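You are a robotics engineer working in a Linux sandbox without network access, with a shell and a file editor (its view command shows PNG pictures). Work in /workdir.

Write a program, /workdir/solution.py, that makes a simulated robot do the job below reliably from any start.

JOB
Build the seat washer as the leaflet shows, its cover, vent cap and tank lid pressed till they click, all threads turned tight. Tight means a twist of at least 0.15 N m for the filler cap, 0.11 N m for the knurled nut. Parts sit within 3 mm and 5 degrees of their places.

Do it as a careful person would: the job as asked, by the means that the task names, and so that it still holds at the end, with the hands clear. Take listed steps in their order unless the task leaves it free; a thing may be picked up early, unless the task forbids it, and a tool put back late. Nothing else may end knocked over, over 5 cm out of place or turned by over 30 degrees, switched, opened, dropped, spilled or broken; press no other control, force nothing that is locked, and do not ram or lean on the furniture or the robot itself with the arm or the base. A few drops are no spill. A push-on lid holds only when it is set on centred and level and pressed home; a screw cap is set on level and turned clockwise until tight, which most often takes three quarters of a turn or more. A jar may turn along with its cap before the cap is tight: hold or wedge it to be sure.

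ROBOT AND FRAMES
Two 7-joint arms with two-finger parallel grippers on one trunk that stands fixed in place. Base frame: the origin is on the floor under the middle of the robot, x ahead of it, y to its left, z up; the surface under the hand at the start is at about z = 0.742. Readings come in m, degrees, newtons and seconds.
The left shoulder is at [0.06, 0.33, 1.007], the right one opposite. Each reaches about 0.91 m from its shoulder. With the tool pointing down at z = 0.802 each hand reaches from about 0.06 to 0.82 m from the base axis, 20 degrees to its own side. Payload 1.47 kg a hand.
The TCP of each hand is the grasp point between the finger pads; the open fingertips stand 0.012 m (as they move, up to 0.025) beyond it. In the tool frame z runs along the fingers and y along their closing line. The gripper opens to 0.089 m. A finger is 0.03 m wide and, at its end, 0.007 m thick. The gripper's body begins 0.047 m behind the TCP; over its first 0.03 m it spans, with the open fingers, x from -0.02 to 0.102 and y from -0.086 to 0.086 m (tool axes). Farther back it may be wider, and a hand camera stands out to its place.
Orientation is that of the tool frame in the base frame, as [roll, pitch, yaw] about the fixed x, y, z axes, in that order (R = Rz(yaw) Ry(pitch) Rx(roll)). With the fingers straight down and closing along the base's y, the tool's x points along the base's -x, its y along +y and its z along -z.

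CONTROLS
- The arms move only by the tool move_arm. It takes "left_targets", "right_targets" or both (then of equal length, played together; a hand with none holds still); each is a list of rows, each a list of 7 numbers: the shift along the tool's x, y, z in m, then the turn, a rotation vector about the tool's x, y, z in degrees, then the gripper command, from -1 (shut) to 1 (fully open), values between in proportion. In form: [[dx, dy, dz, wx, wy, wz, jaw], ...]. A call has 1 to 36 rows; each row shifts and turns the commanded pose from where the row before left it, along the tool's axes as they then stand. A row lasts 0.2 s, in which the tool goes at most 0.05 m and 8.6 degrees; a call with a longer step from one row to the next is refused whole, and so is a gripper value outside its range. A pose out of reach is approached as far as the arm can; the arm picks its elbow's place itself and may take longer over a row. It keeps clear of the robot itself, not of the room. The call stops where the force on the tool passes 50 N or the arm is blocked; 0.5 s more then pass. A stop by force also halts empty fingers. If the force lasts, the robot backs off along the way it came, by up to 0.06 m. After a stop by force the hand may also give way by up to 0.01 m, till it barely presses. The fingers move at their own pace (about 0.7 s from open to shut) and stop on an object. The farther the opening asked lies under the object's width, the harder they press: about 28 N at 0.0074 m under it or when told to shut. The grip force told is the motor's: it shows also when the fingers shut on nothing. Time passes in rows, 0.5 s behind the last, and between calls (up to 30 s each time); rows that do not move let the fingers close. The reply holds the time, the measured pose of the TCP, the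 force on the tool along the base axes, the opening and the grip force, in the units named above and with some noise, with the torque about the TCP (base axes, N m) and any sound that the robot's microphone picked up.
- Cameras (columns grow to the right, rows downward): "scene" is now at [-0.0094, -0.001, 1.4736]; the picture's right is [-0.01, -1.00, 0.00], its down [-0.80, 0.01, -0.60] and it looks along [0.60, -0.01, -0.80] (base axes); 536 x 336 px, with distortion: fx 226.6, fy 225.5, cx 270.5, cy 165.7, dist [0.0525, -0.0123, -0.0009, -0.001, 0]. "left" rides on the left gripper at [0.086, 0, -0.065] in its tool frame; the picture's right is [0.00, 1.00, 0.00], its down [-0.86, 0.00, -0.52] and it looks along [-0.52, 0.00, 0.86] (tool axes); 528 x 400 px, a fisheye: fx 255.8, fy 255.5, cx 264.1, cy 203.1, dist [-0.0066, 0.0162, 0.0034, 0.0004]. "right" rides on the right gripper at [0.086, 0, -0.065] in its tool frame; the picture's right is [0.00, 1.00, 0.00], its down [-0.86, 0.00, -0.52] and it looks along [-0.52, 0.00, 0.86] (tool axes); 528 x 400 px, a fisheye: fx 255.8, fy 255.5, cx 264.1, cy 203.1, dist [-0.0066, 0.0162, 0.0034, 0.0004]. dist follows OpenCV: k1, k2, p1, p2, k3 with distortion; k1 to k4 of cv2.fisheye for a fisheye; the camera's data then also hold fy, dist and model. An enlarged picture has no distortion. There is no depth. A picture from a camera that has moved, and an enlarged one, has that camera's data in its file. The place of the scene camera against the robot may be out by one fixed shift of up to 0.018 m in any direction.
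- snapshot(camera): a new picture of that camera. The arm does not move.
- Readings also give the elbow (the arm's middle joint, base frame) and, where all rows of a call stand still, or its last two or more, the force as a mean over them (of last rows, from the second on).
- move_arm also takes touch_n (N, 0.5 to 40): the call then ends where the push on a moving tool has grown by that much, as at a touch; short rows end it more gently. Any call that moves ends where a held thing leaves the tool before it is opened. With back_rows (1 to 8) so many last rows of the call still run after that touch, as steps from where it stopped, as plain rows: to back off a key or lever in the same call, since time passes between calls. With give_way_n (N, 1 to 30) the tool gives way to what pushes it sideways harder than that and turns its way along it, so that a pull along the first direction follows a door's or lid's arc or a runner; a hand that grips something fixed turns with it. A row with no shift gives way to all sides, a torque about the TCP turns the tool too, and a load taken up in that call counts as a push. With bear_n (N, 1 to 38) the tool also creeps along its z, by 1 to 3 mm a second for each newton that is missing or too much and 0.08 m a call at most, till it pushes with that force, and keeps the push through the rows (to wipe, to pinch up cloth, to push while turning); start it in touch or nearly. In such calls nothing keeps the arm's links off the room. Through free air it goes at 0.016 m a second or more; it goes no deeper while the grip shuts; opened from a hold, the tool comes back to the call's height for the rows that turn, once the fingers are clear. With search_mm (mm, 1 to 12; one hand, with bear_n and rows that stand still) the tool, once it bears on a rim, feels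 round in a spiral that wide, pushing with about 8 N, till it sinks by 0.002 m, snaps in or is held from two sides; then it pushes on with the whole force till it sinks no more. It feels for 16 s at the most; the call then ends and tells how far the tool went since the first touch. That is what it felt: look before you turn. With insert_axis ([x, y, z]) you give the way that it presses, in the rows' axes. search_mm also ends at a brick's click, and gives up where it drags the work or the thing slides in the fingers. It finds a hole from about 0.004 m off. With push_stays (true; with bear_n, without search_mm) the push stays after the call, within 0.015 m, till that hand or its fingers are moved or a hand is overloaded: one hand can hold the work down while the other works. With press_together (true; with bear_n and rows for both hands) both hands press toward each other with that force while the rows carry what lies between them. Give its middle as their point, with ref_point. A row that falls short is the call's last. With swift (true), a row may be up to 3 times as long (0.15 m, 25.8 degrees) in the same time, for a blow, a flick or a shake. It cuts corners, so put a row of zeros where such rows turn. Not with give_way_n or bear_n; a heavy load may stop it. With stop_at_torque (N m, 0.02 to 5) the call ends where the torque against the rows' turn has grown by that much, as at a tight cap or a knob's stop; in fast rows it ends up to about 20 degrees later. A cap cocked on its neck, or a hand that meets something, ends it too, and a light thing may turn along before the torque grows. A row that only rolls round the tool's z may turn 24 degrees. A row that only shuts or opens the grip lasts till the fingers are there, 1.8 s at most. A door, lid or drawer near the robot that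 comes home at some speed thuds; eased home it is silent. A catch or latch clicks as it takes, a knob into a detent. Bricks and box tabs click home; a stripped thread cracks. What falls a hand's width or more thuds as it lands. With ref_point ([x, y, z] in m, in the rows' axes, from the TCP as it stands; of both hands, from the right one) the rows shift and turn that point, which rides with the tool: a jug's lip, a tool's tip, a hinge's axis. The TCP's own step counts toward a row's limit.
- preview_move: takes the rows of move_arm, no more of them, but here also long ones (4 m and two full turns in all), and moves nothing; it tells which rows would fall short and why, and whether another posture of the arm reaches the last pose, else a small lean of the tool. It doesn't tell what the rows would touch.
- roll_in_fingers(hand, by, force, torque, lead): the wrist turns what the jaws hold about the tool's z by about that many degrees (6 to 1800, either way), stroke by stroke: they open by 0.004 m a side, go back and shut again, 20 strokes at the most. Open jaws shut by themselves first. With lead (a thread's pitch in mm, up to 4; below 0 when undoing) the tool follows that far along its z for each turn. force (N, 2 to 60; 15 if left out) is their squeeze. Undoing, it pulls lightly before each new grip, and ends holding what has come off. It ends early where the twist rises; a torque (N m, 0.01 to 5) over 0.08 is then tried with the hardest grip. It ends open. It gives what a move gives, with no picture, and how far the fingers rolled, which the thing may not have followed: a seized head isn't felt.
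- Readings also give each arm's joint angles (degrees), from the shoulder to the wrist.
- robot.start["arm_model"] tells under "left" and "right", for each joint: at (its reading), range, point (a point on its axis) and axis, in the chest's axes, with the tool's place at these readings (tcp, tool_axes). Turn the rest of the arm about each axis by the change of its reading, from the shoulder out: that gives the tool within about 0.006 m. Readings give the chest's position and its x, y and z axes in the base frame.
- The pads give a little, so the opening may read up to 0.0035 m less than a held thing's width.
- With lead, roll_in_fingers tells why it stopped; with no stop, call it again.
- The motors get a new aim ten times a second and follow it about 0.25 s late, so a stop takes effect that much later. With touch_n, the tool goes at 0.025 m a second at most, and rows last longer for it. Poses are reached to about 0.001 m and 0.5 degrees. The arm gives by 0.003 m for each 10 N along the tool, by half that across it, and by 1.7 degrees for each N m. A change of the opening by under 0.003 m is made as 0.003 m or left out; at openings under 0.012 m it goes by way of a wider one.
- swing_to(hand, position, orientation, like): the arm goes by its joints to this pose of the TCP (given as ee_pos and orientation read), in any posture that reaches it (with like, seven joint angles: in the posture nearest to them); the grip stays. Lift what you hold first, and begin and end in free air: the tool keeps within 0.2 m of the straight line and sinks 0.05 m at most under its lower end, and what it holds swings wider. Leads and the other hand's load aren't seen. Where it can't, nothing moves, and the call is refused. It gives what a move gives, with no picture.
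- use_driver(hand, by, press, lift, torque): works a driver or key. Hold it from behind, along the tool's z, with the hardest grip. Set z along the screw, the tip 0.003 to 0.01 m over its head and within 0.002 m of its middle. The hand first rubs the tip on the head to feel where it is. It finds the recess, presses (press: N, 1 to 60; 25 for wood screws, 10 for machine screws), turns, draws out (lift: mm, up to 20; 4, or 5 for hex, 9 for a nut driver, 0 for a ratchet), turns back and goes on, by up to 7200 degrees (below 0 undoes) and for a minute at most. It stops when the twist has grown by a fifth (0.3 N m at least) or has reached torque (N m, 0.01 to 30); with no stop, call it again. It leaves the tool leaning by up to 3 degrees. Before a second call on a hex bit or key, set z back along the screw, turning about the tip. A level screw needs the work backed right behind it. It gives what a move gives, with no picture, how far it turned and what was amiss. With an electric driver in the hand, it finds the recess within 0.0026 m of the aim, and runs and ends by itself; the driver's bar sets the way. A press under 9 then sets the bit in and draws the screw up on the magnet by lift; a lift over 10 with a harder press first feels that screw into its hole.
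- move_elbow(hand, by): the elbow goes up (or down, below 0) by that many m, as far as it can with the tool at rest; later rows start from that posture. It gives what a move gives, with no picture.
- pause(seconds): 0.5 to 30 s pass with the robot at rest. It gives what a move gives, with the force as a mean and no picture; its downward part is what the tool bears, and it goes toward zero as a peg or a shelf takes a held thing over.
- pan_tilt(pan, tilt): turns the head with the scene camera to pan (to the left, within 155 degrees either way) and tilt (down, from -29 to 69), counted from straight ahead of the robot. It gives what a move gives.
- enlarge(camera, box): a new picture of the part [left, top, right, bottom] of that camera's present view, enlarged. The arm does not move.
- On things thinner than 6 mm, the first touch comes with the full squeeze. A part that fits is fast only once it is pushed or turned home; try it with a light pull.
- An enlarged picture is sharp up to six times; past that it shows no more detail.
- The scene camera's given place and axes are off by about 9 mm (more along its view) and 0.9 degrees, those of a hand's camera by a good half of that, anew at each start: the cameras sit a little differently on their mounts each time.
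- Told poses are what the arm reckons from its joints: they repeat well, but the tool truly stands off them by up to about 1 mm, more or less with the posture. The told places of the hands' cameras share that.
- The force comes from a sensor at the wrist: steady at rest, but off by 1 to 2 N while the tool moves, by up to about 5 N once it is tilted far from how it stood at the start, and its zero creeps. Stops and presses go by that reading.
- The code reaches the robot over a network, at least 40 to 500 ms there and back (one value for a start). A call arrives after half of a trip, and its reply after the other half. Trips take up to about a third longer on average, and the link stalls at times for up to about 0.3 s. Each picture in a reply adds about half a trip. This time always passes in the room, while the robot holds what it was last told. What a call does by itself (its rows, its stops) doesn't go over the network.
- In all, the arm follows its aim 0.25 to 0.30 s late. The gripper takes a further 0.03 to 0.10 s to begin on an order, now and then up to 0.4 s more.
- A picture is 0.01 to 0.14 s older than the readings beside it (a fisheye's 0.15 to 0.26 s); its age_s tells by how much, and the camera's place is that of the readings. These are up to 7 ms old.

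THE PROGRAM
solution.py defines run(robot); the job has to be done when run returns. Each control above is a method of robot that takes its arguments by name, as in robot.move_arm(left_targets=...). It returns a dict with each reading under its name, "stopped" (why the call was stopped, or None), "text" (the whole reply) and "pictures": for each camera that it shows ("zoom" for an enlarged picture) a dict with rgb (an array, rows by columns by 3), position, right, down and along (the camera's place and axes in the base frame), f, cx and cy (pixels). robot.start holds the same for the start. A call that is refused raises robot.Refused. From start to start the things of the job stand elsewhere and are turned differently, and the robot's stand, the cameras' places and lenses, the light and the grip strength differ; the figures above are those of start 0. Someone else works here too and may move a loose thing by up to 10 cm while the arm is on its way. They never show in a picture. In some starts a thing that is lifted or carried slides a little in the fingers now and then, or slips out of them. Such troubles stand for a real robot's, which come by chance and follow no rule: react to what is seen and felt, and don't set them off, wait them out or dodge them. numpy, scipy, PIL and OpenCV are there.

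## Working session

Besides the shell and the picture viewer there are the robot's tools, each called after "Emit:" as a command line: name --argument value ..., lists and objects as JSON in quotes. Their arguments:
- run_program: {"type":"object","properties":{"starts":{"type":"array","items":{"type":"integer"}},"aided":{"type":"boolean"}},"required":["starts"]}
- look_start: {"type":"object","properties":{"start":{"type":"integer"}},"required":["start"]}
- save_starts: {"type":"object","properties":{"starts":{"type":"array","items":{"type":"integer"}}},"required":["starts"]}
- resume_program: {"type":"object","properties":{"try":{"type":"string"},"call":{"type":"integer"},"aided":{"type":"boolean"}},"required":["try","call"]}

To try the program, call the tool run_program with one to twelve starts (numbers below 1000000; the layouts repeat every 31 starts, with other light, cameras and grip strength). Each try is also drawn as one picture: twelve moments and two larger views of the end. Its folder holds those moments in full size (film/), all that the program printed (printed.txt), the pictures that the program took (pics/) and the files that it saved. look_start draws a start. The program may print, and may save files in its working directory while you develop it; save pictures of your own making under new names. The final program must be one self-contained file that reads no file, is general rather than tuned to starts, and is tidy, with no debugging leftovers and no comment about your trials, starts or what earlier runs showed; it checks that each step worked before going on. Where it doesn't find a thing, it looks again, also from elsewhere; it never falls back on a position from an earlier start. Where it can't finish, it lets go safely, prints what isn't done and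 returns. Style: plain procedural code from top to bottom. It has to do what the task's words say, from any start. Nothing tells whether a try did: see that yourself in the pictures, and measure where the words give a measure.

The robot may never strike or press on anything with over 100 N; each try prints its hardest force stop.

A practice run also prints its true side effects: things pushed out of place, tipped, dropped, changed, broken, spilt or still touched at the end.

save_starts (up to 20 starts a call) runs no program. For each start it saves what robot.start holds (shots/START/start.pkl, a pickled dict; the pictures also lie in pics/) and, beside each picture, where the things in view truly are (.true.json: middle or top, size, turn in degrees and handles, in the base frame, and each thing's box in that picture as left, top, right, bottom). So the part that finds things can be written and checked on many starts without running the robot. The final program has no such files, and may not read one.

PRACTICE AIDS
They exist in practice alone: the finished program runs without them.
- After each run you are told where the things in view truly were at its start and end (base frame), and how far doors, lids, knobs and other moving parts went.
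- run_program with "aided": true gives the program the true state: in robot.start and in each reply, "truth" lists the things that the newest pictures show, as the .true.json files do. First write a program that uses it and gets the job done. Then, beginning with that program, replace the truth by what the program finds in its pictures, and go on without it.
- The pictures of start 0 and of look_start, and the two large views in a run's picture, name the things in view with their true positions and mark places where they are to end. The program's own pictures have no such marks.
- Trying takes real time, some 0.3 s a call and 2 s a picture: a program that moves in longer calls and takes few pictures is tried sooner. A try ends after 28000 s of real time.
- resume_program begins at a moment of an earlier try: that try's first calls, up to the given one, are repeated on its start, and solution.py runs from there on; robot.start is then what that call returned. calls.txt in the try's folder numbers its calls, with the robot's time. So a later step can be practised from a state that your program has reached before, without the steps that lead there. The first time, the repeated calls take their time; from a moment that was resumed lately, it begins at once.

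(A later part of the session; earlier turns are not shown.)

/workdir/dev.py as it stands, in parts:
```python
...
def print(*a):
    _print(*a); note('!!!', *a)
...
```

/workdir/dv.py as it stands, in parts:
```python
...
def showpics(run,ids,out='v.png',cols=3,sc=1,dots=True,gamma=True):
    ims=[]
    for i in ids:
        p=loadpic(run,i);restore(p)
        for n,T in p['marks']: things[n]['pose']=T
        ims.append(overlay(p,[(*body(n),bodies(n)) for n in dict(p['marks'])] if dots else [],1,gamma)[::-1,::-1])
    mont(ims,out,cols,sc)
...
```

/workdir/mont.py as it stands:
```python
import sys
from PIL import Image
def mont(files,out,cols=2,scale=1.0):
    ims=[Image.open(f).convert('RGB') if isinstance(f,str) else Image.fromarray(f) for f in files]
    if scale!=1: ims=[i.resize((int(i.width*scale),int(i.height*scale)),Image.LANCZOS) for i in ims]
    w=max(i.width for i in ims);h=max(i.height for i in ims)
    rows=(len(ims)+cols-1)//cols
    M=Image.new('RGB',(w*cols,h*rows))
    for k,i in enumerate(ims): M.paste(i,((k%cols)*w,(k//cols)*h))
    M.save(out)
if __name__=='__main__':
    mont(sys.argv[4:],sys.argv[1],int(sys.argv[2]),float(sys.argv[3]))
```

```bash
cd /workdir; cat src/h_threads.py src/i_main.py; cat dv.py ed.py
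```

```text
# ---------------------------------------------------------------- making parts fast

# For each part that clicks: the opening of the fingers whose tips press on it, and the height at which they do.
CLICKS = {"cover": (42, 104), "vent": (30, 22), "lid": (4, 27.6)}
# For each thread: its pitch, and the twist to turn it to, which lies well over the one asked for.
THREADS = {"nut": (1.0, 0.15), "cap": (3.0, 0.21)}


def come_over(step, hand, pose, rise, gap):
    """Brings the hand over a pose in the frame of a fitted part, and looks where that part is exactly."""
    goal = leaned(hand, raised(things[step.name]["pose"] @ pose, rise))
    if np.linalg.norm((tool(hand) - goal)[:2, 3]) > 30 or angle_between(tool(hand)[:3, 2], goal[:3, 2]) > 15:
        swing(hand, at_height(hand, goal, HIGH))
    go(hand, goal)
    grip(hand, gap)
    check_seated(step, hand, step.rest)


def click(step):
    """Presses a part home with the fingertips."""
    name, (gap, top) = step.name, CLICKS[step.name]
    presses = np.array([shift(z=top) @ pointing(spin, tilt) @ shift(np.clip(3.5 * tilt, -14, 14), 0, -fingertip(gap))
                        for spin in range(0, 360, 15) for tilt in range(-16, 17, 4)])
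    poses = things[name]["pose"] @ presses
    cost = {hand: costs(hand, poses, gap, bodies(name), poses[0, :3, 3], 30, 4) + [miss(hand, pose) / 60 for pose in poses]
            for hand in SIDE}
    hand = min(SIDE, key=lambda hand: cost[hand].min())
    if not np.isfinite(cost[hand].min()):
        raise Trouble("no hand can press it")
    chosen = presses[cost[hand].argmin()]
    take_turn(hand)
    come_over(step, hand, chosen, 30, gap)
    on_it = things[name]["pose"] @ chosen
    go(hand, raised(on_it, 6), step=12, within=1)
    if not move(hand, raised(on_it, -7), step=2, touch_n=4)["stopped"]:
        raise Trouble("the fingertips missed it")
    for force in (22, 30, 38):
        press(hand, -Z, force, 8)
        if "snap" in now["heard"]:
            break
    go(hand, raised(on_it, 30), step=12)
    if "snap" not in now["heard"]:
        raise Trouble("it doesn't click")
    grip(hand, 60)
    check_seated(step, hand, 0)


def strokes_for(name, hand, others, most):
    """The longest clockwise run of holds, 10 degrees apart, in which the hand can turn a part where it sits."""
    pose, pinch, best = things[name]["pose"], PINCHES[name][0], []
    facing = outward(hand, pose @ hold(pinch, 0, 0)) - bearing(pose[:3, 0])
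    for tilt in range(0, 21, 4):
        holds = np.array([hold(pinch, facing + roll, tilt) for roll in range(140, -141, -10)])
        good = (spare_reach(hand, raised(pose @ holds, 8)) > 5) & (room(pose @ holds, pinch.width + 8, others) > 1)
        for first in sorted(range(len(good)), key=lambda k: abs(k + most / 2 - len(good) / 2)):
            count = np.argmin(np.r_[good[first:first + most], False])
            if count > len(best) + 1:
                best = holds[first:first + count]
    return best


def arc(hand, name, end):
    """Poses that lead the hand round a part's axis to the end pose."""
    middle, start = things[name]["pose"], tool(hand)
    roll = roll_between(hand, start, end)
    unrolled = turn(-middle[:3, 2] * roll, middle[:3, 3]) @ end
    shares = np.linspace(0, 1, int(abs(roll) / 19.5) + 2)[1:]
    return [turn(middle[:3, 2] * roll * k, middle[:3, 3]) @ between(hand, start, unrolled, k) for k in shares]


def come_round(step, hand, holds):
    """Brings the open fingers down round a part that sits on its thread."""
    if len(holds) < 4:
        raise Trouble("there is no room to turn it")
    come_over(step, hand, holds[0], 30, PINCHES[step.name][0].width + 8)
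    pose = things[step.name]["pose"] @ holds[0]
    go(hand, leaned(hand, raised(pose, 22)), step=12, within=1)
    lower(hand, pose)


def stroke(step, hand, holds, **options):
    """Rolls back round a part, grips it, turns it through the holds and lets go.

    Returns after how many degrees the turn was stopped, if it was.
    """
    name, pinch = step.name, PINCHES[step.name][0]
    start = things[name]["pose"]
    move(hand, *arc(hand, name, start @ holds[0]), bend=21, rest=2, swift=True)
    go(hand, start @ holds[0], within=1.2)
    grip(hand, pinch.width - pinch.squeeze)
    if not holding(hand, pinch):
        raise Trouble("the fingers missed it")
    lead = np.clip(height_over(place_of(step), start), 0, THREADS[name][0] * (len(holds) - 1) / 36)
    stopped = move(hand, *arc(hand, name, start @ shift(z=-lead) @ holds[-1]), **options)["stopped"]
    turned = abs(roll_between(hand, start @ holds[0], tool(hand)))
    things[name]["pose"] = start @ shift(z=-min(lead, THREADS[name][0] * turned / 360))
    grip(hand, pinch.width + 8)
    return turned if stopped else None


def steady_motor(hand):
    """Pinches the impeller from the side with the other hand, so that the motor can't turn along with the nut.

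    Returns the holds in which this hand can turn the nut beside it.
    """
    helper, impeller, pinch = other(hand), things["impeller"]["pose"], PINCHES["impeller"][0]
    toward = bearing(shoulder(helper) - impeller[:3, 3]) - bearing(impeller[:3, 0])
    best = (-np.inf, None, [])
    for aside in range(-60, 61, 10):
        for tilt in (50, 55, 60):
            pose = impeller @ shift(z=4) @ pointing(toward + aside, -tilt) @ shift(12.5, 0, 7 - fingertip(pinch.width))
            free = room(np.array([raised(pose, by) for by in (0, 30, 60)]), pinch.width + LEEWAY, bodies("impeller", "nut")).min()
            if free > 2:
                holds = strokes_for("nut", hand, bodies("nut") + [(hand_shape(pinch.width), pose)], 6)
                merit = 3 * len(holds) - 40 / free - abs(aside) / 20 - abs(tilt - 55) / 5
                if merit > best[0]:
                    best = (merit, pose, holds)
    _, pose, holds = best
    if len(holds) < 4:
        raise Trouble("there is no room to hold the motor")
    take_turn(helper)
    swing(helper, raised(pose, 170))
    grip(helper, pinch.width + LEEWAY)
    go(helper, raised(pose, 35), within=1)
    lower(helper, pose)
    take_hold(helper, pinch)
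    return holds


def screw(step):
    """Turns a part that rests on the start of its thread down until it is tight."""
    name, pinch, (pitch, torque) = step.name, PINCHES[step.name][0], THREADS[step.name]
    hand = max(SIDE, key=lambda hand: spare_reach(hand, place_of(step) @ hold(pinch, 0, 0)))
    take_turn(hand)
    holds = strokes_for(name, hand, bodies(name), 29 if name == "nut" else 14)
    come_round(step, hand, holds)
    if name == "nut":
        turns = np.clip(height_over(place_of(step), things[name]["pose"]) + 2, 0, step.rest + 1) / pitch
        for _ in range(int(np.ceil(turns * 36 / (len(holds) - 1)))):
            stroke(step, hand, holds, bend=21, rest=1, swift=True)
        let_go(hand, pinch)
        holds = steady_motor(hand)
        come_round(step, hand, holds)
    before = None
    for _ in range(40):
        stop = stroke(step, hand, holds, bend=4, stop_at_torque=torque)
        if before is not None and stop is not None and stop < 30:
            break
        before = stop
    else:
        raise Trouble("it doesn't get tight")
    let_go(hand, pinch)
    check_seated(step, hand, 0)
    if name == "nut":
        park(hand)
        let_go(other(hand), PINCHES["impeller"][0])
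# ---------------------------------------------------------------- the job

def clear_hands():
    """Puts down what is held and takes both hands up."""
    held = now["held"]
    if held and holding(held.hand, held.pinch):
        places = [shift(*place) @ turn(Z * bearing(held_pose()[:3, 0])) for place in free_places(held.name, bodies(held.name))]
        on_table = lying(held.start) or held.start[2, 3] < FLOOR + 8
        set_down(next((pose for pose in [held.start] * int(on_table) + places if within_room(pose, 30)), held.start))
    elif held:
        things[held.name]["pose"] = shift(*held_pose()[:2, 3], FLOOR)
        now.update(held=None, lost=held.name)
    for hand in sorted(SIDE, key=lambda hand: -tool(hand)[2, 3]):
        if now["reply"][hand + "_grasp_force"] > 0.5:
            grip(hand, opening(hand) + 10)
        withdraw(hand)


def fit(step):
    """Does one step of the leaflet, starting it afresh when something goes wrong."""
    for attempt in range(7):
        try:
            clear_hands()
            for name in (now["lost"], None if step.name in things else step.name):
                if name:
                    seek(name)
            now["lost"] = None
            if not things[step.name]["fitted"]:
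                put_on(step)
            if step.fastening == "click":
                click(step)
            if step.fastening == "thread":
                screw(step)
            return
        except (Trouble, now["robot"].Refused) as trouble:
            print(f"{step.name}: {trouble}")
    raise Trouble(f"the {step.name} can't be fitted")


def run(robot):
    things.clear()
    now.update(robot=robot, reply=robot.start, mount={}, asked=dict.fromkeys(SIDE, FULLY_OPEN), held=None, lost=None, heard="")
    to_do = list(STEPS)
    try:
        for hand in SIDE:
            calibrate(hand)
        survey()
        while to_do:
            fit(to_do[0])
            to_do.pop(0)
    except (Trouble, robot.Refused) as trouble:
        print(f"Giving up: {trouble}.")
    try:
        clear_hands()
        for hand in SIDE:
            park(hand)
    except (Trouble, robot.Refused) as trouble:
        print(f"The hands aren't parked: {trouble}.")
    print("Not done: " + ", ".join(step.name for step in to_do) if to_do else "The seat washer is built.")
import glob,pickle,sys,time
for f in sorted(glob.glob('/workdir/src/[a-y]_*.py')): exec(compile(open(f).read(),f,'exec'))
from mont import mont
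np.set_printoptions(precision=2,suppress=True,linewidth=170)
def oldpic(p,mount=None):
    T=np.eye(4);T[:3,3]=p['tool'][0]*1000;T[:3,:3]=p['tool'][1]
    return develop(dict(rgb=p['rgb'],f=p['f'],centre=np.array([p['cx'],p['cy']]),tool=T,camera=T@(CAMERA_MOUNT if mount is None else mount),gap=p.get('gap',.0888)*1000))
def oldmount(c):
    return CAMERA_MOUNT@shift(*c[:3]*1000)@turn(np.degrees(c[3:]))
def overlay(pic,items,sc=1,gamma=False):
    im=pic['rgb']
    if gamma: im=(np.sqrt(im/255.)*255).astype(np.uint8)
    im=cv2.resize(im,None,fx=sc,fy=sc,interpolation=cv2.INTER_CUBIC)
    for model,pose,others in items:
        for p in pixels(pic,carry(pose,outline(pic,model,pose,others)[:,:3])):
            cv2.circle(im,(int(((p[0]+.5)*sc-.5)*16),int(((p[1]+.5)*sc-.5)*16)),14,(255,0,255),-1,cv2.LINE_AA,4)
    return im
def pstr(T): return '%s tilt %.1f yaw %.1f'%(T[:3,3].round(2),angle_between(T[:3,2],Z),bearing(T[:3,0]))
def fitparams(make,g,pics,poses,slack=(5,5,1.0,.3,.3,10),prior=0.3):
    """fit named dimensions of a model (edges only) over pictures"""
    from scipy.optimize import least_squares
    K=list(g);x0=np.array([g[k] for k in K],float);x=x0.copy();P0=list(poses);poses=list(poses);n=len(pics)
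    for w in(2,1.5,1.0,.7,.5,.5):
        m=make(dict(zip(K,x)));M=[]
        for i,p in enumerate(pics):
            eye=p['camera'][:3,3];E=m['edges'];W=carry(poses[i],E[:,:3])
            ok=in_frame(p,pixels(p,W))&unhidden(W,eye,m,poses[i],-.35)&unhidden(W,eye,hand_shape(p['gap']),p['tool'],-.1)
            at,nr=edge_normals(p,poses[i],E);d,s=nearest_edges(p,at,nr,max(1.5,w*pixels_per_mm(p,poses[i][:3,3])));M.append((at+nr*d[:,None],nr,ok&(s>2)))
        def mk(i,d): return shift(*d[:3])@turn(d[3:],P0[i][:3,3])@P0[i]
        def res(v):
            E=make(dict(zip(K,v)))['edges'];D=v[len(K):].reshape(n,6)
            return np.concatenate([((pixels(p,carry(mk(i,D[i]),E[:,:3]))-M[i][0])*M[i][1]).sum(1)*M[i][2] for i,p in enumerate(pics)]+[(v[:len(K)]-x0)*prior,(D/slack).ravel()*2])
        D=np.zeros(n*6) if w==2 else v[len(K):]
        v=least_squares(res,np.r_[x,D],loss='soft_l1',f_scale=.6,max_nfev=12).x;x=v[:len(K)];poses=[mk(i,v[len(K):].reshape(n,6)[i]) for i in range(n)]
    return dict(zip(K,x.round(2).tolist())),poses
def loadpic(run,i):
    f=open('/workdir/runs/%s/p%04d.pkl'%(run,i),'rb');p=pickle.load(f);p['rgb']=cv2.imdecode(p['png'],1);p['marks']=[]
    while True:
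        try: p['marks'].append(pickle.load(f))
        except EOFError: break
    return develop(p)
def restore(p):
    things.clear();things.update(pickle.loads(pickle.dumps(p['things'])));now.update(p['now'])
def showpics(run,ids,out='v.png',cols=3,sc=1,dots=True,gamma=True):
    ims=[]
    for i in ids:
        p=loadpic(run,i);restore(p)
        for n,T in p['marks']: things[n]['pose']=T
        ims.append(overlay(p,[(*body(n),bodies(n)) for n in dict(p['marks'])] if dots else [],1,gamma)[::-1,::-1])
    mont(ims,out,cols,sc)
import json
TRUE = {"washer base": "base", "clean tank": "clean", "strainer": "strainer", "waste tank": "waste", "float": "float", "motor boot": "boot", "motor": "motor", "impeller": "impeller",
        "foam filter": "foam", "brush nozzle": "nozzle", "filler cap": "cap", "tank lid": "lid", "knurled nut": "nut", "motor cover": "cover", "tank seal": "seal", "vent cap": "vent"}
def truth(s):
    d={}
    for c in ('scene','left','right'):
        t=json.load(open(f'/workdir/shots/{s}/pics/000_{c}.true.json'))
        for x in [v for v in t.values() if isinstance(v,list)][0] if isinstance(t,dict) else t: d[(x['name'],tuple(x['centre']))]=x
    return list(d.values())
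def scene(s):
    things.clear()
    for t in truth(s):
        k=TRUE[t["name"]];n=k
        if k=="seal": n="second seal" if "first seal" in things else "first seal"
        T=shift(t["centre"][0]*1000,t["centre"][1]*1000,742)@turn(Z*t["yaw"])
        if t.get('tilt',0)>45: T=raised(T,29)@turn(Y*90)@shift(z=-52)
        things[n]={"kind":k,"pose":T,"fitted":False}
    P=np.array([t["pose"][:2,3] for t in things.values()]);now["area"]=(P.min(0)-30,P.max(0)+30);now['floor']=742
import os
def surveypics(run):
    ids=sorted(int(f[1:5]) for f in os.listdir('/workdir/runs/'+run) if f[0]=='p' and f.endswith('.pkl'))
    P=[loadpic(run,i) for i in ids[4:10]];T={}
    for p in P:
        for t in p['truth']:
            if t['name'] in TRUE: T[(t['name'],tuple(t['centre']))]=t
    return P,list(T.values())
DEBUG=False
def sub(f,a,b):
    f='/workdir/src/'+[x for x in __import__('os').listdir('/workdir/src') if x.startswith(f)][0]
    s=open(f).read();assert s.count(a)==1,(f,a,s.count(a));open(f,'w').write(s.replace(a,b))
def redef(f,name,new):
    import re
    f='/workdir/src/'+[x for x in __import__('os').listdir('/workdir/src') if x.startswith(f)][0]
    s=open(f).read();m=re.search(r'^def %s\(.*?(?=^\S|\Z)'%name,s,re.S|re.M);assert m,name
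    tail=m.group(0)[len(m.group(0).rstrip('\n')):]
    open(f,'w').write(s[:m.start()]+(new.strip('\n')+tail if new else '')+s[m.end():])
```

Emit:
run_program --starts '[1,3,5,9]' --aided true

```text
start 1: the program ran to its end; ended at 189 s after 94 calls; force stops 0; side effects: none; picture: runs/028_start1/film.png
truly, at the start (base frame, m): washer base middle [0.703, -0.045, 0.766], turned -93.0 degrees; tank seal middle [0.696, -0.26, 0.746], turned -46.0 degrees; tank seal middle [0.673, 0.212, 0.746], turned -150.0 degrees; clean tank middle [0.774, 0.243, 0.799], turned -34.0 degrees; strainer middle [0.492, 0.095, 0.753], turned -175.0 degrees; waste tank middle [0.794, -0.286, 0.79], turned -12.0 degrees; float middle [0.543, -0.001, 0.751], turned 13.0 degrees; motor boot middle [0.6, 0.252, 0.76], turned -29.0 degrees; motor middle [0.522, 0.21, 0.782], turned -3.0 degrees; impeller middle [0.555, 0.132, 0.748], turned 80.0 degrees; foam filter middle [0.461, -0.373, 0.751], turned 125.0 degrees; brush nozzle middle [0.642, -0.233, 0.786], turned -100.0 degrees; filler cap middle [0.743, 0.143, 0.754], turned -9.0 degrees; tank lid middle [0.655, -0.342, 0.756], turned -114.0 degrees; knurled nut middle [0.586, 0.05, 0.748], turned -87.0 degrees; motor cover middle [0.506, -0.13, 0.771], turned -52.0 degrees
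truly, at the end (base frame, m): washer base middle [0.703, -0.045, 0.766], turned -93.0 degrees; tank seal middle [0.7, -0.138, 0.774], turned -114.0 degrees; tank seal middle [0.707, 0.049, 0.77], turned -175.0 degrees; clean tank middle [0.774, 0.243, 0.799], turned -34.0 degrees; strainer middle [0.492, 0.095, 0.753], turned -175.0 degrees; waste tank middle [0.794, -0.286, 0.79], turned -12.0 degrees; float middle [0.543, -0.001, 0.751], turned 13.0 degrees; motor boot middle [0.6, 0.252, 0.76], turned -29.0 degrees; motor middle [0.522, 0.21, 0.782], turned -3.0 degrees; impeller middle [0.555, 0.132, 0.748], turned 80.0 degrees; foam filter middle [0.461, -0.373, 0.751], turned 125.0 degrees; brush nozzle middle [0.642, -0.233, 0.786], turned -100.0 degrees; filler cap middle [0.743, 0.143, 0.754], turned -9.0 degrees; tank lid middle [0.655, -0.342, 0.756], turned -114.0 degrees; knurled nut middle [0.586, 0.05, 0.748], turned -87.0 degrees; motor cover middle [0.506, -0.13, 0.771], turned -52.0 degrees
second seal: it doesn't sit right
second seal: the arm can't reach there
second seal: no hand can get at it
second seal: no hand can get at it
second seal: no hand can get at it
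second seal: no hand can get at it
second seal: no hand can get at it
Giving up: the second seal can't be fitted.
Not done: second seal, boot, motor, impeller, nut, cover, foam, vent, clean, strainer, cap, waste, float, lid, nozzle

start 3: the program ran to its end; ended at 1078 s after 596 calls; force stops 0; side effects: none; picture: runs/028_start3/film.png
truly, at the start (base frame, m): washer base middle [0.722, -0.151, 0.766], turned -95.0 degrees; tank seal middle [0.642, 0.134, 0.746], turned -84.0 degrees; tank seal middle [0.81, 0.121, 0.746], turned 17.0 degrees; clean tank middle [0.724, 0.127, 0.799], turned -84.0 degrees; strainer middle [0.584, -0.131, 0.753], turned 23.0 degrees; waste tank middle [0.801, -0.376, 0.79], turned -72.0 degrees; float middle [0.45, -0.314, 0.751], turned -61.0 degrees; motor boot middle [0.508, 0.085, 0.76], turned 18.0 degrees; motor middle [0.487, 0.001, 0.782], turned -47.0 degrees; impeller middle [0.492, -0.19, 0.748], turned 69.0 degrees; foam filter middle [0.542, -0.274, 0.751], turned -167.0 degrees; brush nozzle middle [0.548, -0.377, 0.786], turned -134.0 degrees; filler cap middle [0.788, 0.047, 0.754], turned -26.0 degrees; tank lid middle [0.634, -0.374, 0.756], turned -165.0 degrees; knurled nut middle [0.698, 0.028, 0.748], turned 121.0 degrees; motor cover middle [0.49, -0.098, 0.771], turned 166.0 degrees
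truly, at the end (base frame, m): washer base middle [0.723, -0.151, 0.766], turned -95.0 degrees; tank seal middle [0.732, -0.057, 0.77], turned 152.0 degrees; clean tank middle [0.731, -0.057, 0.832], turned 86.0 degrees; strainer middle [0.732, -0.057, 0.885], turned -11.0 degrees; waste tank middle [0.715, -0.245, 0.823], turned -95.0 degrees; float middle [0.715, -0.245, 0.85], turned 7.0 degrees; motor boot middle [0.723, -0.15, 0.784], turned -33.0 degrees; motor middle [0.723, -0.15, 0.811], turned -65.0 degrees; impeller middle [0.723, -0.151, 0.834], turned 67.0 degrees; foam filter middle [0.722, -0.15, 0.871], turned -128.0 degrees; brush nozzle middle [0.671, -0.146, 0.81], turned -95.0 degrees; filler cap middle [0.731, -0.057, 0.889], turned -26.0 degrees; tank lid middle [0.715, -0.245, 0.88], turned 85.0 degrees; knurled nut middle [0.723, -0.15, 0.846], turned 95.0 degrees; motor cover middle [0.723, -0.151, 0.818], turned -95.0 degrees; vent cap middle [0.723, -0.151, 0.874], turned -155.0 degrees
first seal: something has been moved
boot: it slipped out of the fingers
cover: it lies the other way round
vent: it doesn't sit right
The seat washer is built.

start 5: the program ran to its end; ended at 400 s after 234 calls; force stops 0; side effects: none; picture: runs/028_start5/film.png
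truly, at the start (base frame, m): washer base middle [0.688, -0.182, 0.766], turned -4.0 degrees; tank seal middle [0.549, 0.045, 0.746], turned 57.0 degrees; tank seal middle [0.665, 0.199, 0.746], turned 1.0 degrees; clean tank middle [0.618, 0.049, 0.799], turned -4.0 degrees; strainer middle [0.695, 0.012, 0.753], turned -21.0 degrees; waste tank middle [0.809, -0.367, 0.79], turned -177.0 degrees; float middle [0.48, -0.353, 0.751], turned -175.0 degrees; motor boot middle [0.518, 0.121, 0.76], turned 157.0 degrees; motor middle [0.495, 0.007, 0.782], turned -174.0 degrees; impeller middle [0.488, -0.061, 0.748], turned -146.0 degrees; foam filter middle [0.486, -0.142, 0.751], turned -69.0 degrees; brush nozzle middle [0.75, -0.04, 0.786], turned 83.0 degrees; filler cap middle [0.759, 0.098, 0.754], turned -156.0 degrees; tank lid middle [0.664, -0.385, 0.756], turned 11.0 degrees; knurled nut middle [0.754, 0.16, 0.748], turned -29.0 degrees; motor cover middle [0.536, -0.412, 0.771], turned -7.0 degrees
truly, at the end (base frame, m): washer base middle [0.688, -0.182, 0.766], turned -4.0 degrees; tank seal middle [0.782, -0.188, 0.77], turned 34.0 degrees; tank seal middle [0.594, -0.177, 0.77], turned 12.0 degrees; clean tank middle [0.618, 0.049, 0.799], turned -4.0 degrees; strainer middle [0.695, 0.012, 0.753], turned -21.0 degrees; waste tank middle [0.809, -0.367, 0.79], turned -177.0 degrees; float middle [0.48, -0.353, 0.751], turned -175.0 degrees; motor boot middle [0.684, -0.183, 0.8], turned 138.0 degrees; motor middle [0.495, 0.007, 0.782], turned -174.0 degrees; impeller middle [0.488, -0.061, 0.748], turned -146.0 degrees; foam filter middle [0.486, -0.142, 0.751], turned -69.0 degrees; brush nozzle middle [0.75, -0.04, 0.786], turned 83.0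 degrees; filler cap middle [0.759, 0.098, 0.754], turned -156.0 degrees; tank lid middle [0.664, -0.385, 0.756], turned 11.0 degrees; knurled nut middle [0.754, 0.16, 0.748], turned -29.0 degrees; motor cover middle [0.536, -0.412, 0.771], turned -7.0 degrees
boot: it doesn't sit right
boot: it doesn't sit right
boot: it isn't where it was
boot: it is nowhere to be seen
boot: it is nowhere to be seen
boot: it is nowhere to be seen
boot: it is nowhere to be seen
Giving up: the boot can't be fitted.
Not done: boot, motor, impeller, nut, cover, foam, vent, clean, strainer, cap, waste, float, lid, nozzle

start 9: the program ran to its end; ended at 573 s after 291 calls; force stops 0; side effects: none; picture: runs/028_start9/film.png
truly, at the start (base frame, m): washer base middle [0.683, 0.057, 0.766], turned -89.0 degrees; tank seal middle [0.763, 0.334, 0.746], turned -25.0 degrees; tank seal middle [0.469, 0.214, 0.746], turned -154.0 degrees; clean tank middle [0.678, 0.329, 0.799], turned -83.0 degrees; strainer middle [0.796, 0.204, 0.753], turned 27.0 degrees; waste tank middle [0.74, -0.205, 0.79], turned 180.0 degrees; float middle [0.494, -0.133, 0.751], turned 13.0 degrees; motor boot middle [0.491, 0.083, 0.76], turned 174.0 degrees; motor middle [0.589, 0.343, 0.782], turned -83.0 degrees; impeller middle [0.816, 0.012, 0.748], turned 99.0 degrees; foam filter middle [0.57, -0.124, 0.751], turned -106.0 degrees; brush nozzle middle [0.807, -0.129, 0.786], turned -67.0 degrees; filler cap middle [0.659, 0.248, 0.754], turned 44.0 degrees; tank lid middle [0.645, -0.261, 0.756], turned 12.0 degrees; knurled nut middle [0.571, 0.177, 0.748], turned 34.0 degrees; motor cover middle [0.524, -0.009, 0.771], turned -15.0 degrees
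truly, at the end (base frame, m): washer base middle [0.683, 0.057, 0.766], turned -89.0 degrees; tank seal middle [0.686, -0.037, 0.77], turned -111.0 degrees; tank seal middle [0.681, 0.151, 0.77], turned 177.0 degrees; clean tank middle [0.678, 0.329, 0.799], turned -83.0 degrees; strainer middle [0.796, 0.204, 0.753], turned 27.0 degrees; waste tank middle [0.74, -0.205, 0.79], turned 180.0 degrees; float middle [0.494, -0.133, 0.751], turned 13.0 degrees; motor boot middle [0.684, 0.057, 0.784], turned -140.0 degrees; motor middle [0.684, 0.057, 0.811], turned -65.0 degrees; impeller middle [0.684, 0.056, 0.834], turned 177.0 degrees; foam filter middle [0.57, -0.124, 0.751], turned -106.0 degrees; brush nozzle middle [0.807, -0.129, 0.786], turned -67.0 degrees; filler cap middle [0.659, 0.248, 0.754], turned 44.0 degrees; tank lid middle [0.645, -0.261, 0.756], turned 12.0 degrees; knurled nut middle [0.684, 0.057, 0.846], turned 47.0 degrees; motor cover middle [0.524, -0.009, 0.771], turned -15.0 degrees
cover: it lies the other way round
cover: it lies the other way round
cover: it lies the other way round
cover: it lies the other way round
cover: it lies the other way round
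cover: it lies the other way round
cover: it lies the other way round
Giving up: the cover can't be fitted.
Not done: cover, foam, vent, clean, strainer, cap, waste, float, lid, nozzle
```

```bash
cd /workdir
grep -n "checkpoint second" -A75 runs/028_start1/log.txt | cut -c1-230 | tail -52
```

```text
103-PLAN second seal final 26 right pinch 25.8 tilt 0 from [564. -75. 742.] roll 18 to [ 698. -140.  764.] roll 26
104-#64 126s move_ R 8  [562.7, -75.6, 992.3] F [-0.1, -0.1, -0.3] Tz 0.01 g 33.6 0.1   
105-#65 127s swing R 0  [563.6, -74.4, 992.1] F [0.0, -0.2, -0.1] Tz 0.01 g 33.6 0.0 J[27, 18, 0, 90, 0, 72, -18]  
106-#66 129s move_ R 3  [563.1, -75.3, 992.2] F [0.0, 0.0, -0.2] Tz 0.01 g 39.6 0.1   
107-#67 picture right
108-#68 132s move_ R 8  [564.3, -75.6, 782.4] F [0.0, -0.2, -0.4] Tz 0.01 g 39.6 0.0   
109-#69 picture right
110-   sight second seal 0.93 d[ 0.11 -0.06 -0.67] r[-0.22  0.23  0.  ] [563.73 -75.23 741.33] tilt 0.3 yaw -75.0
111-   sight second seal 0 d[0. 0. 0.] r[-0.  0. -0.] [563.73 -75.23 741.33] tilt 0.3 yaw -75.0
112-      true-minus-mine second seal [0.3 0.2 0.4] true [0.564, -0.075, 0.746] tilt 0 yaw -119.0
113-#70 134s move_ R 3  [563.6, -75.4, 782.6] F [-0.2, 0.0, -0.4] Tz 0.01 g 39.6 0.0   
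114-#71 136s move_ R 6 {'touch_n': 5} [563.6, -74.7, 767.3] F [0.0, 0.0, -0.4] Tz 0.01 g 39.6 0.0   
115-#72 138s move_ R 5  [563.8, -74.8, 767.7] F [0.1, -0.2, 0.2] Tz 0.01 g 24.0 2.8   
116-#73 139s move_ R 5  [563.9, -74.5, 797.5] F [0.1, -0.2, -0.5] Tz 0.01 g 24.0 2.3   
117-#74 142s move_ R 11  [697.4, -139.7, 807.3] F [0.0, 0.0, -0.3] Tz 0.01 g 24.0 2.5 J[17, 49, -1, 72, 1, 60, -26]  
118-#75 picture right
119-   sight base 0.68 d[ 1.23 -0.11 -2.02] r[-0.08 -0.09  0.69] [703.5  -45.47 739.98] tilt 0.1 yaw -91.9
120-   held second seal 0.94 d[ 0.03  0.03 -0.29] r[ 0.17 -1.46  0.06]
121-      true-minus-mine second seal [-0.5  0.6  0.5] true [0.697, -0.139, 0.786] tilt 1 yaw -122.0
122-#76 145s move_ R 3  [700.2, -141.0, 800.0] F [0.3, -0.2, -0.2] Tz 0.01 g 24.0 2.4   
123-#77 146s move_ R 3  [699.8, -139.4, 800.2] F [0.2, 0.1, -0.4] Tz 0.01 g 24.0 3.2   
124-#78 147s move_ R 4 {'touch_n': 3} [700.1, -139.0, 795.7] F [0.0, -0.1, -0.3] Tz 0.01 g 24.0 2.9  stopped in row 4 (right hand): TOUCH 
125-#79 150s move_ R 8 {'bear_n': 6, 'insert_axis': [-0.02, 0.0, 1.0]} [699.8, -138.8, 790.5] F [-3.7, 0.3, 6.7] Tz -0.01 g 24.0 2.7   
126-   pressed second seal ['d[-0.33  1.17  0.31] r[0.16 0.41 0.  ]']
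127-#80 152s move_ R 3  [699.7, -138.8, 790.6] F [0.1, -0.4, -0.2] Tz 0.01 g 33.6 0.0   
128-#81 153s move_ R 4  [700.1, -139.5, 808.8] F [0.0, 0.1, -0.4] Tz 0.01 g 33.6 0.1   
129-#82 picture right
130-   sight base 0.44 d[ 0.92 -0.53  0.31] r[-0.12  0.09 -0.19] [704.42 -46.   742.31] tilt 0.2 yaw -92.0
131-   seated second seal 0.54 d[-1.26  1.52  3.81] r[-2.9   1.73 -0.  ]
132-!!! second seal: it doesn't sit right
133-#83 156s move_ R 7  [699.1, -139.6, 992.5] F [0.0, -0.4, 0.0] Tz 0.01 g 33.6 0.0   
134-PLAN second seal final 34 right pinch 25.8 tilt 4 from [ 700. -139.  770.] roll 71 to [ 701. -140.  767.] roll 27
135-#84 158s swing R 0  [700.9, -137.3, 992.0] F [0.1, 0.2, -0.4] Tz 0.01 g 33.6 0.1 J[15, 50, 2, 38, 0, 93, -71]  
136-#85 160s move_ R 3  [700.7, -137.3, 992.0] F [0.1, 0.1, -0.5] Tz 0.01 g 39.6 0.1   
137-#86 picture right
138-#87 162s move_ R 7  [701.8, -137.0, 812.7] F [0.0, 0.0, -0.4] Tz 0.01 g 39.6 0.0   
139-#88 picture right
140-   sight second seal 0.52 d[ 0.14  0.57 -0.93] r[ 0.    0.03 -0.39] [ 699.98 -138.1   769.39] tilt 3.5 yaw -78.1
141-   sight second seal 0.97 d[-1.24 -1.94 -0.82] r[-11.62  12.85  -0.08] [ 698.74 -140.03  768.57] tilt 20.8 yaw -76.4
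142-      true-minus-mine second seal [0.2 1.  1.5] true [0.7, -0.138, 0.774] tilt 19 yaw -114.0
143-#89 165s move_ R 6  [702.4, -134.4, 809.6] F [-0.3, -0.2, 0.0] Tz 0.01 g 39.6 0.0   {'right hand out of reach, approached as far as the arm can': 'row 4 (row 4: the arm is stretched; short by 0.003 m and 5.0 degrees)'}
144-#90 166s move_ R 3  [702.3, -134.6, 809.8] F [-0.2, -0.1, 0.1] Tz 0.01 g 39.6 0.0   {'right hand out of reach, approached as far as the arm can': 'row 1 (row 1: the arm is stretched; short by 0.003 m and 6.0 degrees)'}
145-#91 167s move_ R 3  [702.3, -134.6, 809.7] F [-0.3, -0.2, 0.1] Tz 0.01 g 39.6 0.1   {'right hand out of reach, approached as far as the arm can': 'row 1 (row 1: the arm is stretched; short by 0.004 m and 6.0 degrees)'}
146-#92 168s move_ R 3  [702.3, -134.6, 809.7] F [-0.4, -0.1, 0.1] Tz 0.01 g 39.6 0.1   {'right hand out of reach, approached as far as the arm can': 'row 1 (row 1: the arm is stretched; short by 0.004 m and 6.0 degrees)'}
147-!!! second seal: the arm can't reach there
148-#93 170s move_ R 7  [701.8, -134.4, 992.2] F [0.0, 0.0, -0.4] Tz 0.01 g 39.6 0.0   
149-!!! second seal: no hand can get at it
150-!!! second seal: no hand can get at it
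151-!!! second seal: no hand can get at it
152-!!! second seal: no hand can get at it
153-!!! second seal: no hand can get at it
154-!!! Giving up: the second seal can't be fitted.
```

```bash
cd /workdir; grep -n "checkpoint boot" -A62 runs/028_start5/log.txt | cut -c1-230
```

```text
116:=== checkpoint boot call 71
117-#72 139s move_ R 7  [783.1, -189.6, 992.5] F [0.2, 0.5, 0.1] Tz -0.01 g 33.8 0.1   
118-PLAN boot final 13 right pinch 42.6 tilt 0 from [517. 120. 742.] roll -29 to [ 688. -183.  764.] roll -2
119-#73 144s swing R 0  [517.2, 120.6, 992.1] F [0.6, 0.0, 0.0] Tz 0.02 g 33.8 0.1 J[45, 36, 0, 62, 0, 82, 29]  
120-#74 146s move_ R 3  [517.3, 120.6, 992.3] F [0.5, 0.1, 0.3] Tz 0.01 g 56.6 0.2   
121-#75 picture right
122-#76 148s move_ R 7  [518.2, 120.1, 807.5] F [0.0, 0.4, 0.5] Tz 0.01 g 56.6 0.0   
123-#77 picture right
124-   sight boot 0.96 d[ 0.47  0.08 -0.44] r[-0.1   0.25 -0.01] [517.82 120.57 741.56] tilt 0.3 yaw 0.2
125-   sight boot 0 d[0. 0. 0.] r[0. 0. 0.] [517.82 120.57 741.56] tilt 0.3 yaw 0.2
126-      true-minus-mine boot [0.1 0.4 0.4] true [0.518, 0.121, 0.76] tilt 0 yaw 157.0
127-#78 150s move_ R 3  [517.8, 120.2, 807.7] F [0.3, 0.0, 0.6] Tz 0.01 g 56.6 0.1   
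128-#79 152s move_ R 5 {'touch_n': 5} [518.2, 120.3, 792.5] F [0.2, 0.5, 0.2] Tz 0.02 g 56.6 0.0   
129-#80 154s move_ R 5  [518.2, 120.4, 792.9] F [0.3, 1.0, 1.3] Tz 0.02 g 39.5 1.6   
130-#81 156s move_ R 5  [518.1, 120.3, 823.1] F [0.4, 0.5, 0.0] Tz 0.02 g 39.5 1.4   
131-#82 160s move_ R 15  [689.4, -181.8, 850.5] F [0.2, 0.6, 0.0] Tz 0.03 g 39.5 1.3 J[17, 41, -5, 78, 3, 61, 0]  
132-#83 picture right
133-   sight base 0.74 d[-0.93  0.06 -1.63] r[-0.    0.26 -0.05] [ 686.9  -183.15  740.37] tilt 0.3 yaw -3.7
134-   held boot 0.86 d[ 0.36  0.06 -0.05] r[-0.15  0.09 -0.09]
135-      true-minus-mine boot [-0.7  0.9  0.8] true [0.689, -0.181, 0.818] tilt 1 yaw 154.0
136-#84 162s move_ R 3  [686.5, -183.3, 843.6] F [0.4, 0.3, -0.2] Tz 0.01 g 39.5 1.7   
137-#85 163s move_ R 3  [687.2, -183.9, 843.6] F [-0.1, 0.3, -0.1] Tz 0.02 g 39.5 1.5   
138-#86 164s move_ R 3  [687.3, -182.7, 843.5] F [-0.2, 0.3, 0.2] Tz 0.02 g 39.5 1.1   
139-#87 166s move_ R 3  [687.5, -183.7, 843.4] F [0.0, 0.4, 0.5] Tz 0.01 g 39.5 1.4   
140-#88 168s move_ R 8 {'touch_n': 3} [688.0, -182.6, 831.6] F [0.1, 0.3, -0.3] Tz 0.02 g 39.5 1.4  stopped in row 5 (right hand): the held thing left the tool 
141-#89 171s move_ R 12 {'bear_n': 8, 'insert_axis': [0.0, -0.0, 1.0]} [688.9, -182.5, 814.0] F [0.2, 0.0, 2.5] Tz 0.02 g 40.3 3.3 J[16, 44, -4, 79, 4, 58, 0]  
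142-   pressed boot ['d[ 1.94  0.59 -1.67] r[-0.18 -0.12  0.  ]']
143-#90 172s move_ R 3  [688.6, -182.4, 812.5] F [0.3, 0.9, 0.4] Tz 0.01 g 50.5 0.0   
144-#91 174s move_ R 4  [687.9, -182.4, 836.3] F [0.8, 0.4, 0.3] Tz 0.01 g 50.2 0.0   
145-#92 picture right
146-   sight base 0.65 d[ 0.57 -0.14 -0.64] r[-0.18 -0.06 -0.15] [ 687.47 -183.29  741.36] tilt 0.2 yaw -3.8
147-   seated boot 0.48 d[ 1.63 -0.24 10.16] r[0.46 0.34 0.  ]
148-!!! boot: it doesn't sit right
149-#93 176s move_ R 7  [687.4, -183.1, 991.9] F [0.5, 0.8, 0.4] Tz 0.01 g 50.5 0.0   
150-PLAN boot final 14 right pinch 42.6 tilt 0 from [ 689. -183.  776.] roll -1 to [ 687. -183.  765.] roll -2
151-#94 178s swing R 0  [689.6, -182.7, 991.6] F [0.2, 0.9, 0.4] Tz 0.02 g 50.5 0.1 J[13, 38, 0, 60, 0, 83, 1]  
152-#95 179s move_ R 3  [689.6, -183.4, 991.8] F [0.3, 0.3, 0.2] Tz 0.01 g 55.9 0.0   
153-#96 picture right
154-#97 182s move_ R 6  [688.7, -184.3, 842.5] F [0.2, 0.1, 0.3] Tz 0.01 g 55.9 0.1   
155-#98 picture right
156-   sight boot 0.38 d[4.93 3.35 1.05] r[-0.01  0.05  0.06] [ 694.   -180.11  776.56] tilt 0.4 yaw -3.3
157-   sight boot 0 d[0. 0. 0.] r[-0. -0.  0.] [ 694.   -180.11  776.56] tilt 0.4 yaw -3.3
158-      true-minus-mine boot [-3.1 -0.8  3.4] true [0.691, -0.181, 0.798] tilt 18 yaw 147.0
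159-#99 184s move_ R 3  [694.1, -180.6, 843.1] F [0.4, 0.5, 0.6] Tz 0.01 g 56.2 0.1   
160-#100 186s move_ R 6 {'touch_n': 5} [694.6, -180.5, 827.6] F [0.4, 0.7, 0.4] Tz 0.02 g 55.9 0.1   
161-#101 188s move_ R 5  [694.7, -180.5, 828.6] F [0.4, -0.3, 1.3] Tz -0.02 g 39.9 3.0  stopped in row 5 (right hand): the held thing left the tool 
162-#102 190s move_ R 5  [695.2, -180.5, 859.1] F [0.2, 0.3, 0.2] Tz 0.01 g 39.5 0.9   
163-#103 192s move_ R 5  [687.0, -183.2, 851.1] F [0.6, 0.7, 0.0] Tz 0.01 g 39.5 0.9   
164-#104 picture right
165-   sight base 0.72 d[-0.73  0.08 -1.72] r[-0.05  0.19  0.15] [ 686.74 -183.22  740.28] tilt 0.2 yaw -3.7
166-   held boot 0.61 d[-23.01   0.21   7.49] r[  0.05 -21.69   0.01]
167-      true-minus-mine boot [13.3  3.8 12.8] true [0.684, -0.183, 0.821] tilt 18 yaw 145.0
168-#105 194s move_ R 5  [687.2, -182.8, 855.9] F [0.5, 0.8, -0.3] Tz -0.03 g 39.5 1.6   
169-#106 196s move_ R 8 {'touch_n': 3} [686.9, -182.3, 833.8] F [0.2, 0.8, 0.0] Tz -0.04 g 39.9 1.2  stopped in row 8 (right hand): TOUCH 
170-#107 199s move_ R 8 {'bear_n': 8, 'insert_axis': [-0.38, -0.0, 0.93]} [686.2, -182.9, 817.3] F [0.4, 0.7, 1.4] Tz -0.05 g 39.5 1.2   
171-   pressed boot ['d[ -0.26  -0.06 -11.03] r[-0.1  -0.15  0.  ]']
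172-#108 200s move_ R 3  [686.2, -182.9, 817.2] F [0.1, 0.9, -0.3] Tz -0.02 g 50.9 0.1   
173-#109 202s move_ R 4  [686.4, -182.8, 840.4] F [0.5, 0.9, 0.5] Tz -0.03 g 50.9 0.1   
174-#110 picture right
175-   sight base 0.78 d[ 0.44  0.38 -1.44] r[-0.06  0.15 -0.01] [ 687.18 -182.84  740.56] tilt 0.2 yaw -3.7
176-   seated boot 0.38 d[ 2.02 -0.36 22.52] r[-1.02 -1.9   0.01]
177-!!! boot: it doesn't sit right
178-#111 205s move_ R 7  [686.5, -182.9, 992.6] F [0.2, 1.1, -0.3] Tz -0.05 g 50.9 0.0   
```

```bash
cd /workdir; cat > sp.py <<'E'
exec(open('/workdir/dv.py').read())
a=sys.argv
ids=[int(x) for x in a[2].split(',')]
showpics(a[1],ids,cols=int(a[3]) if len(a)>3 else min(3,len(ids)),sc=float(a[4]) if len(a)>4 else 1,dots=not(len(a)>5))
E
python3 sp.py 028_start1 75,82,88 3 0.8; cp v.png v1.png; python3 sp.py 028_start5 83,92,98 3 0.8; python3 -c "
from PIL import Image;print(Image.open('v.png').size)"
```

```text
(1266, 422)
```

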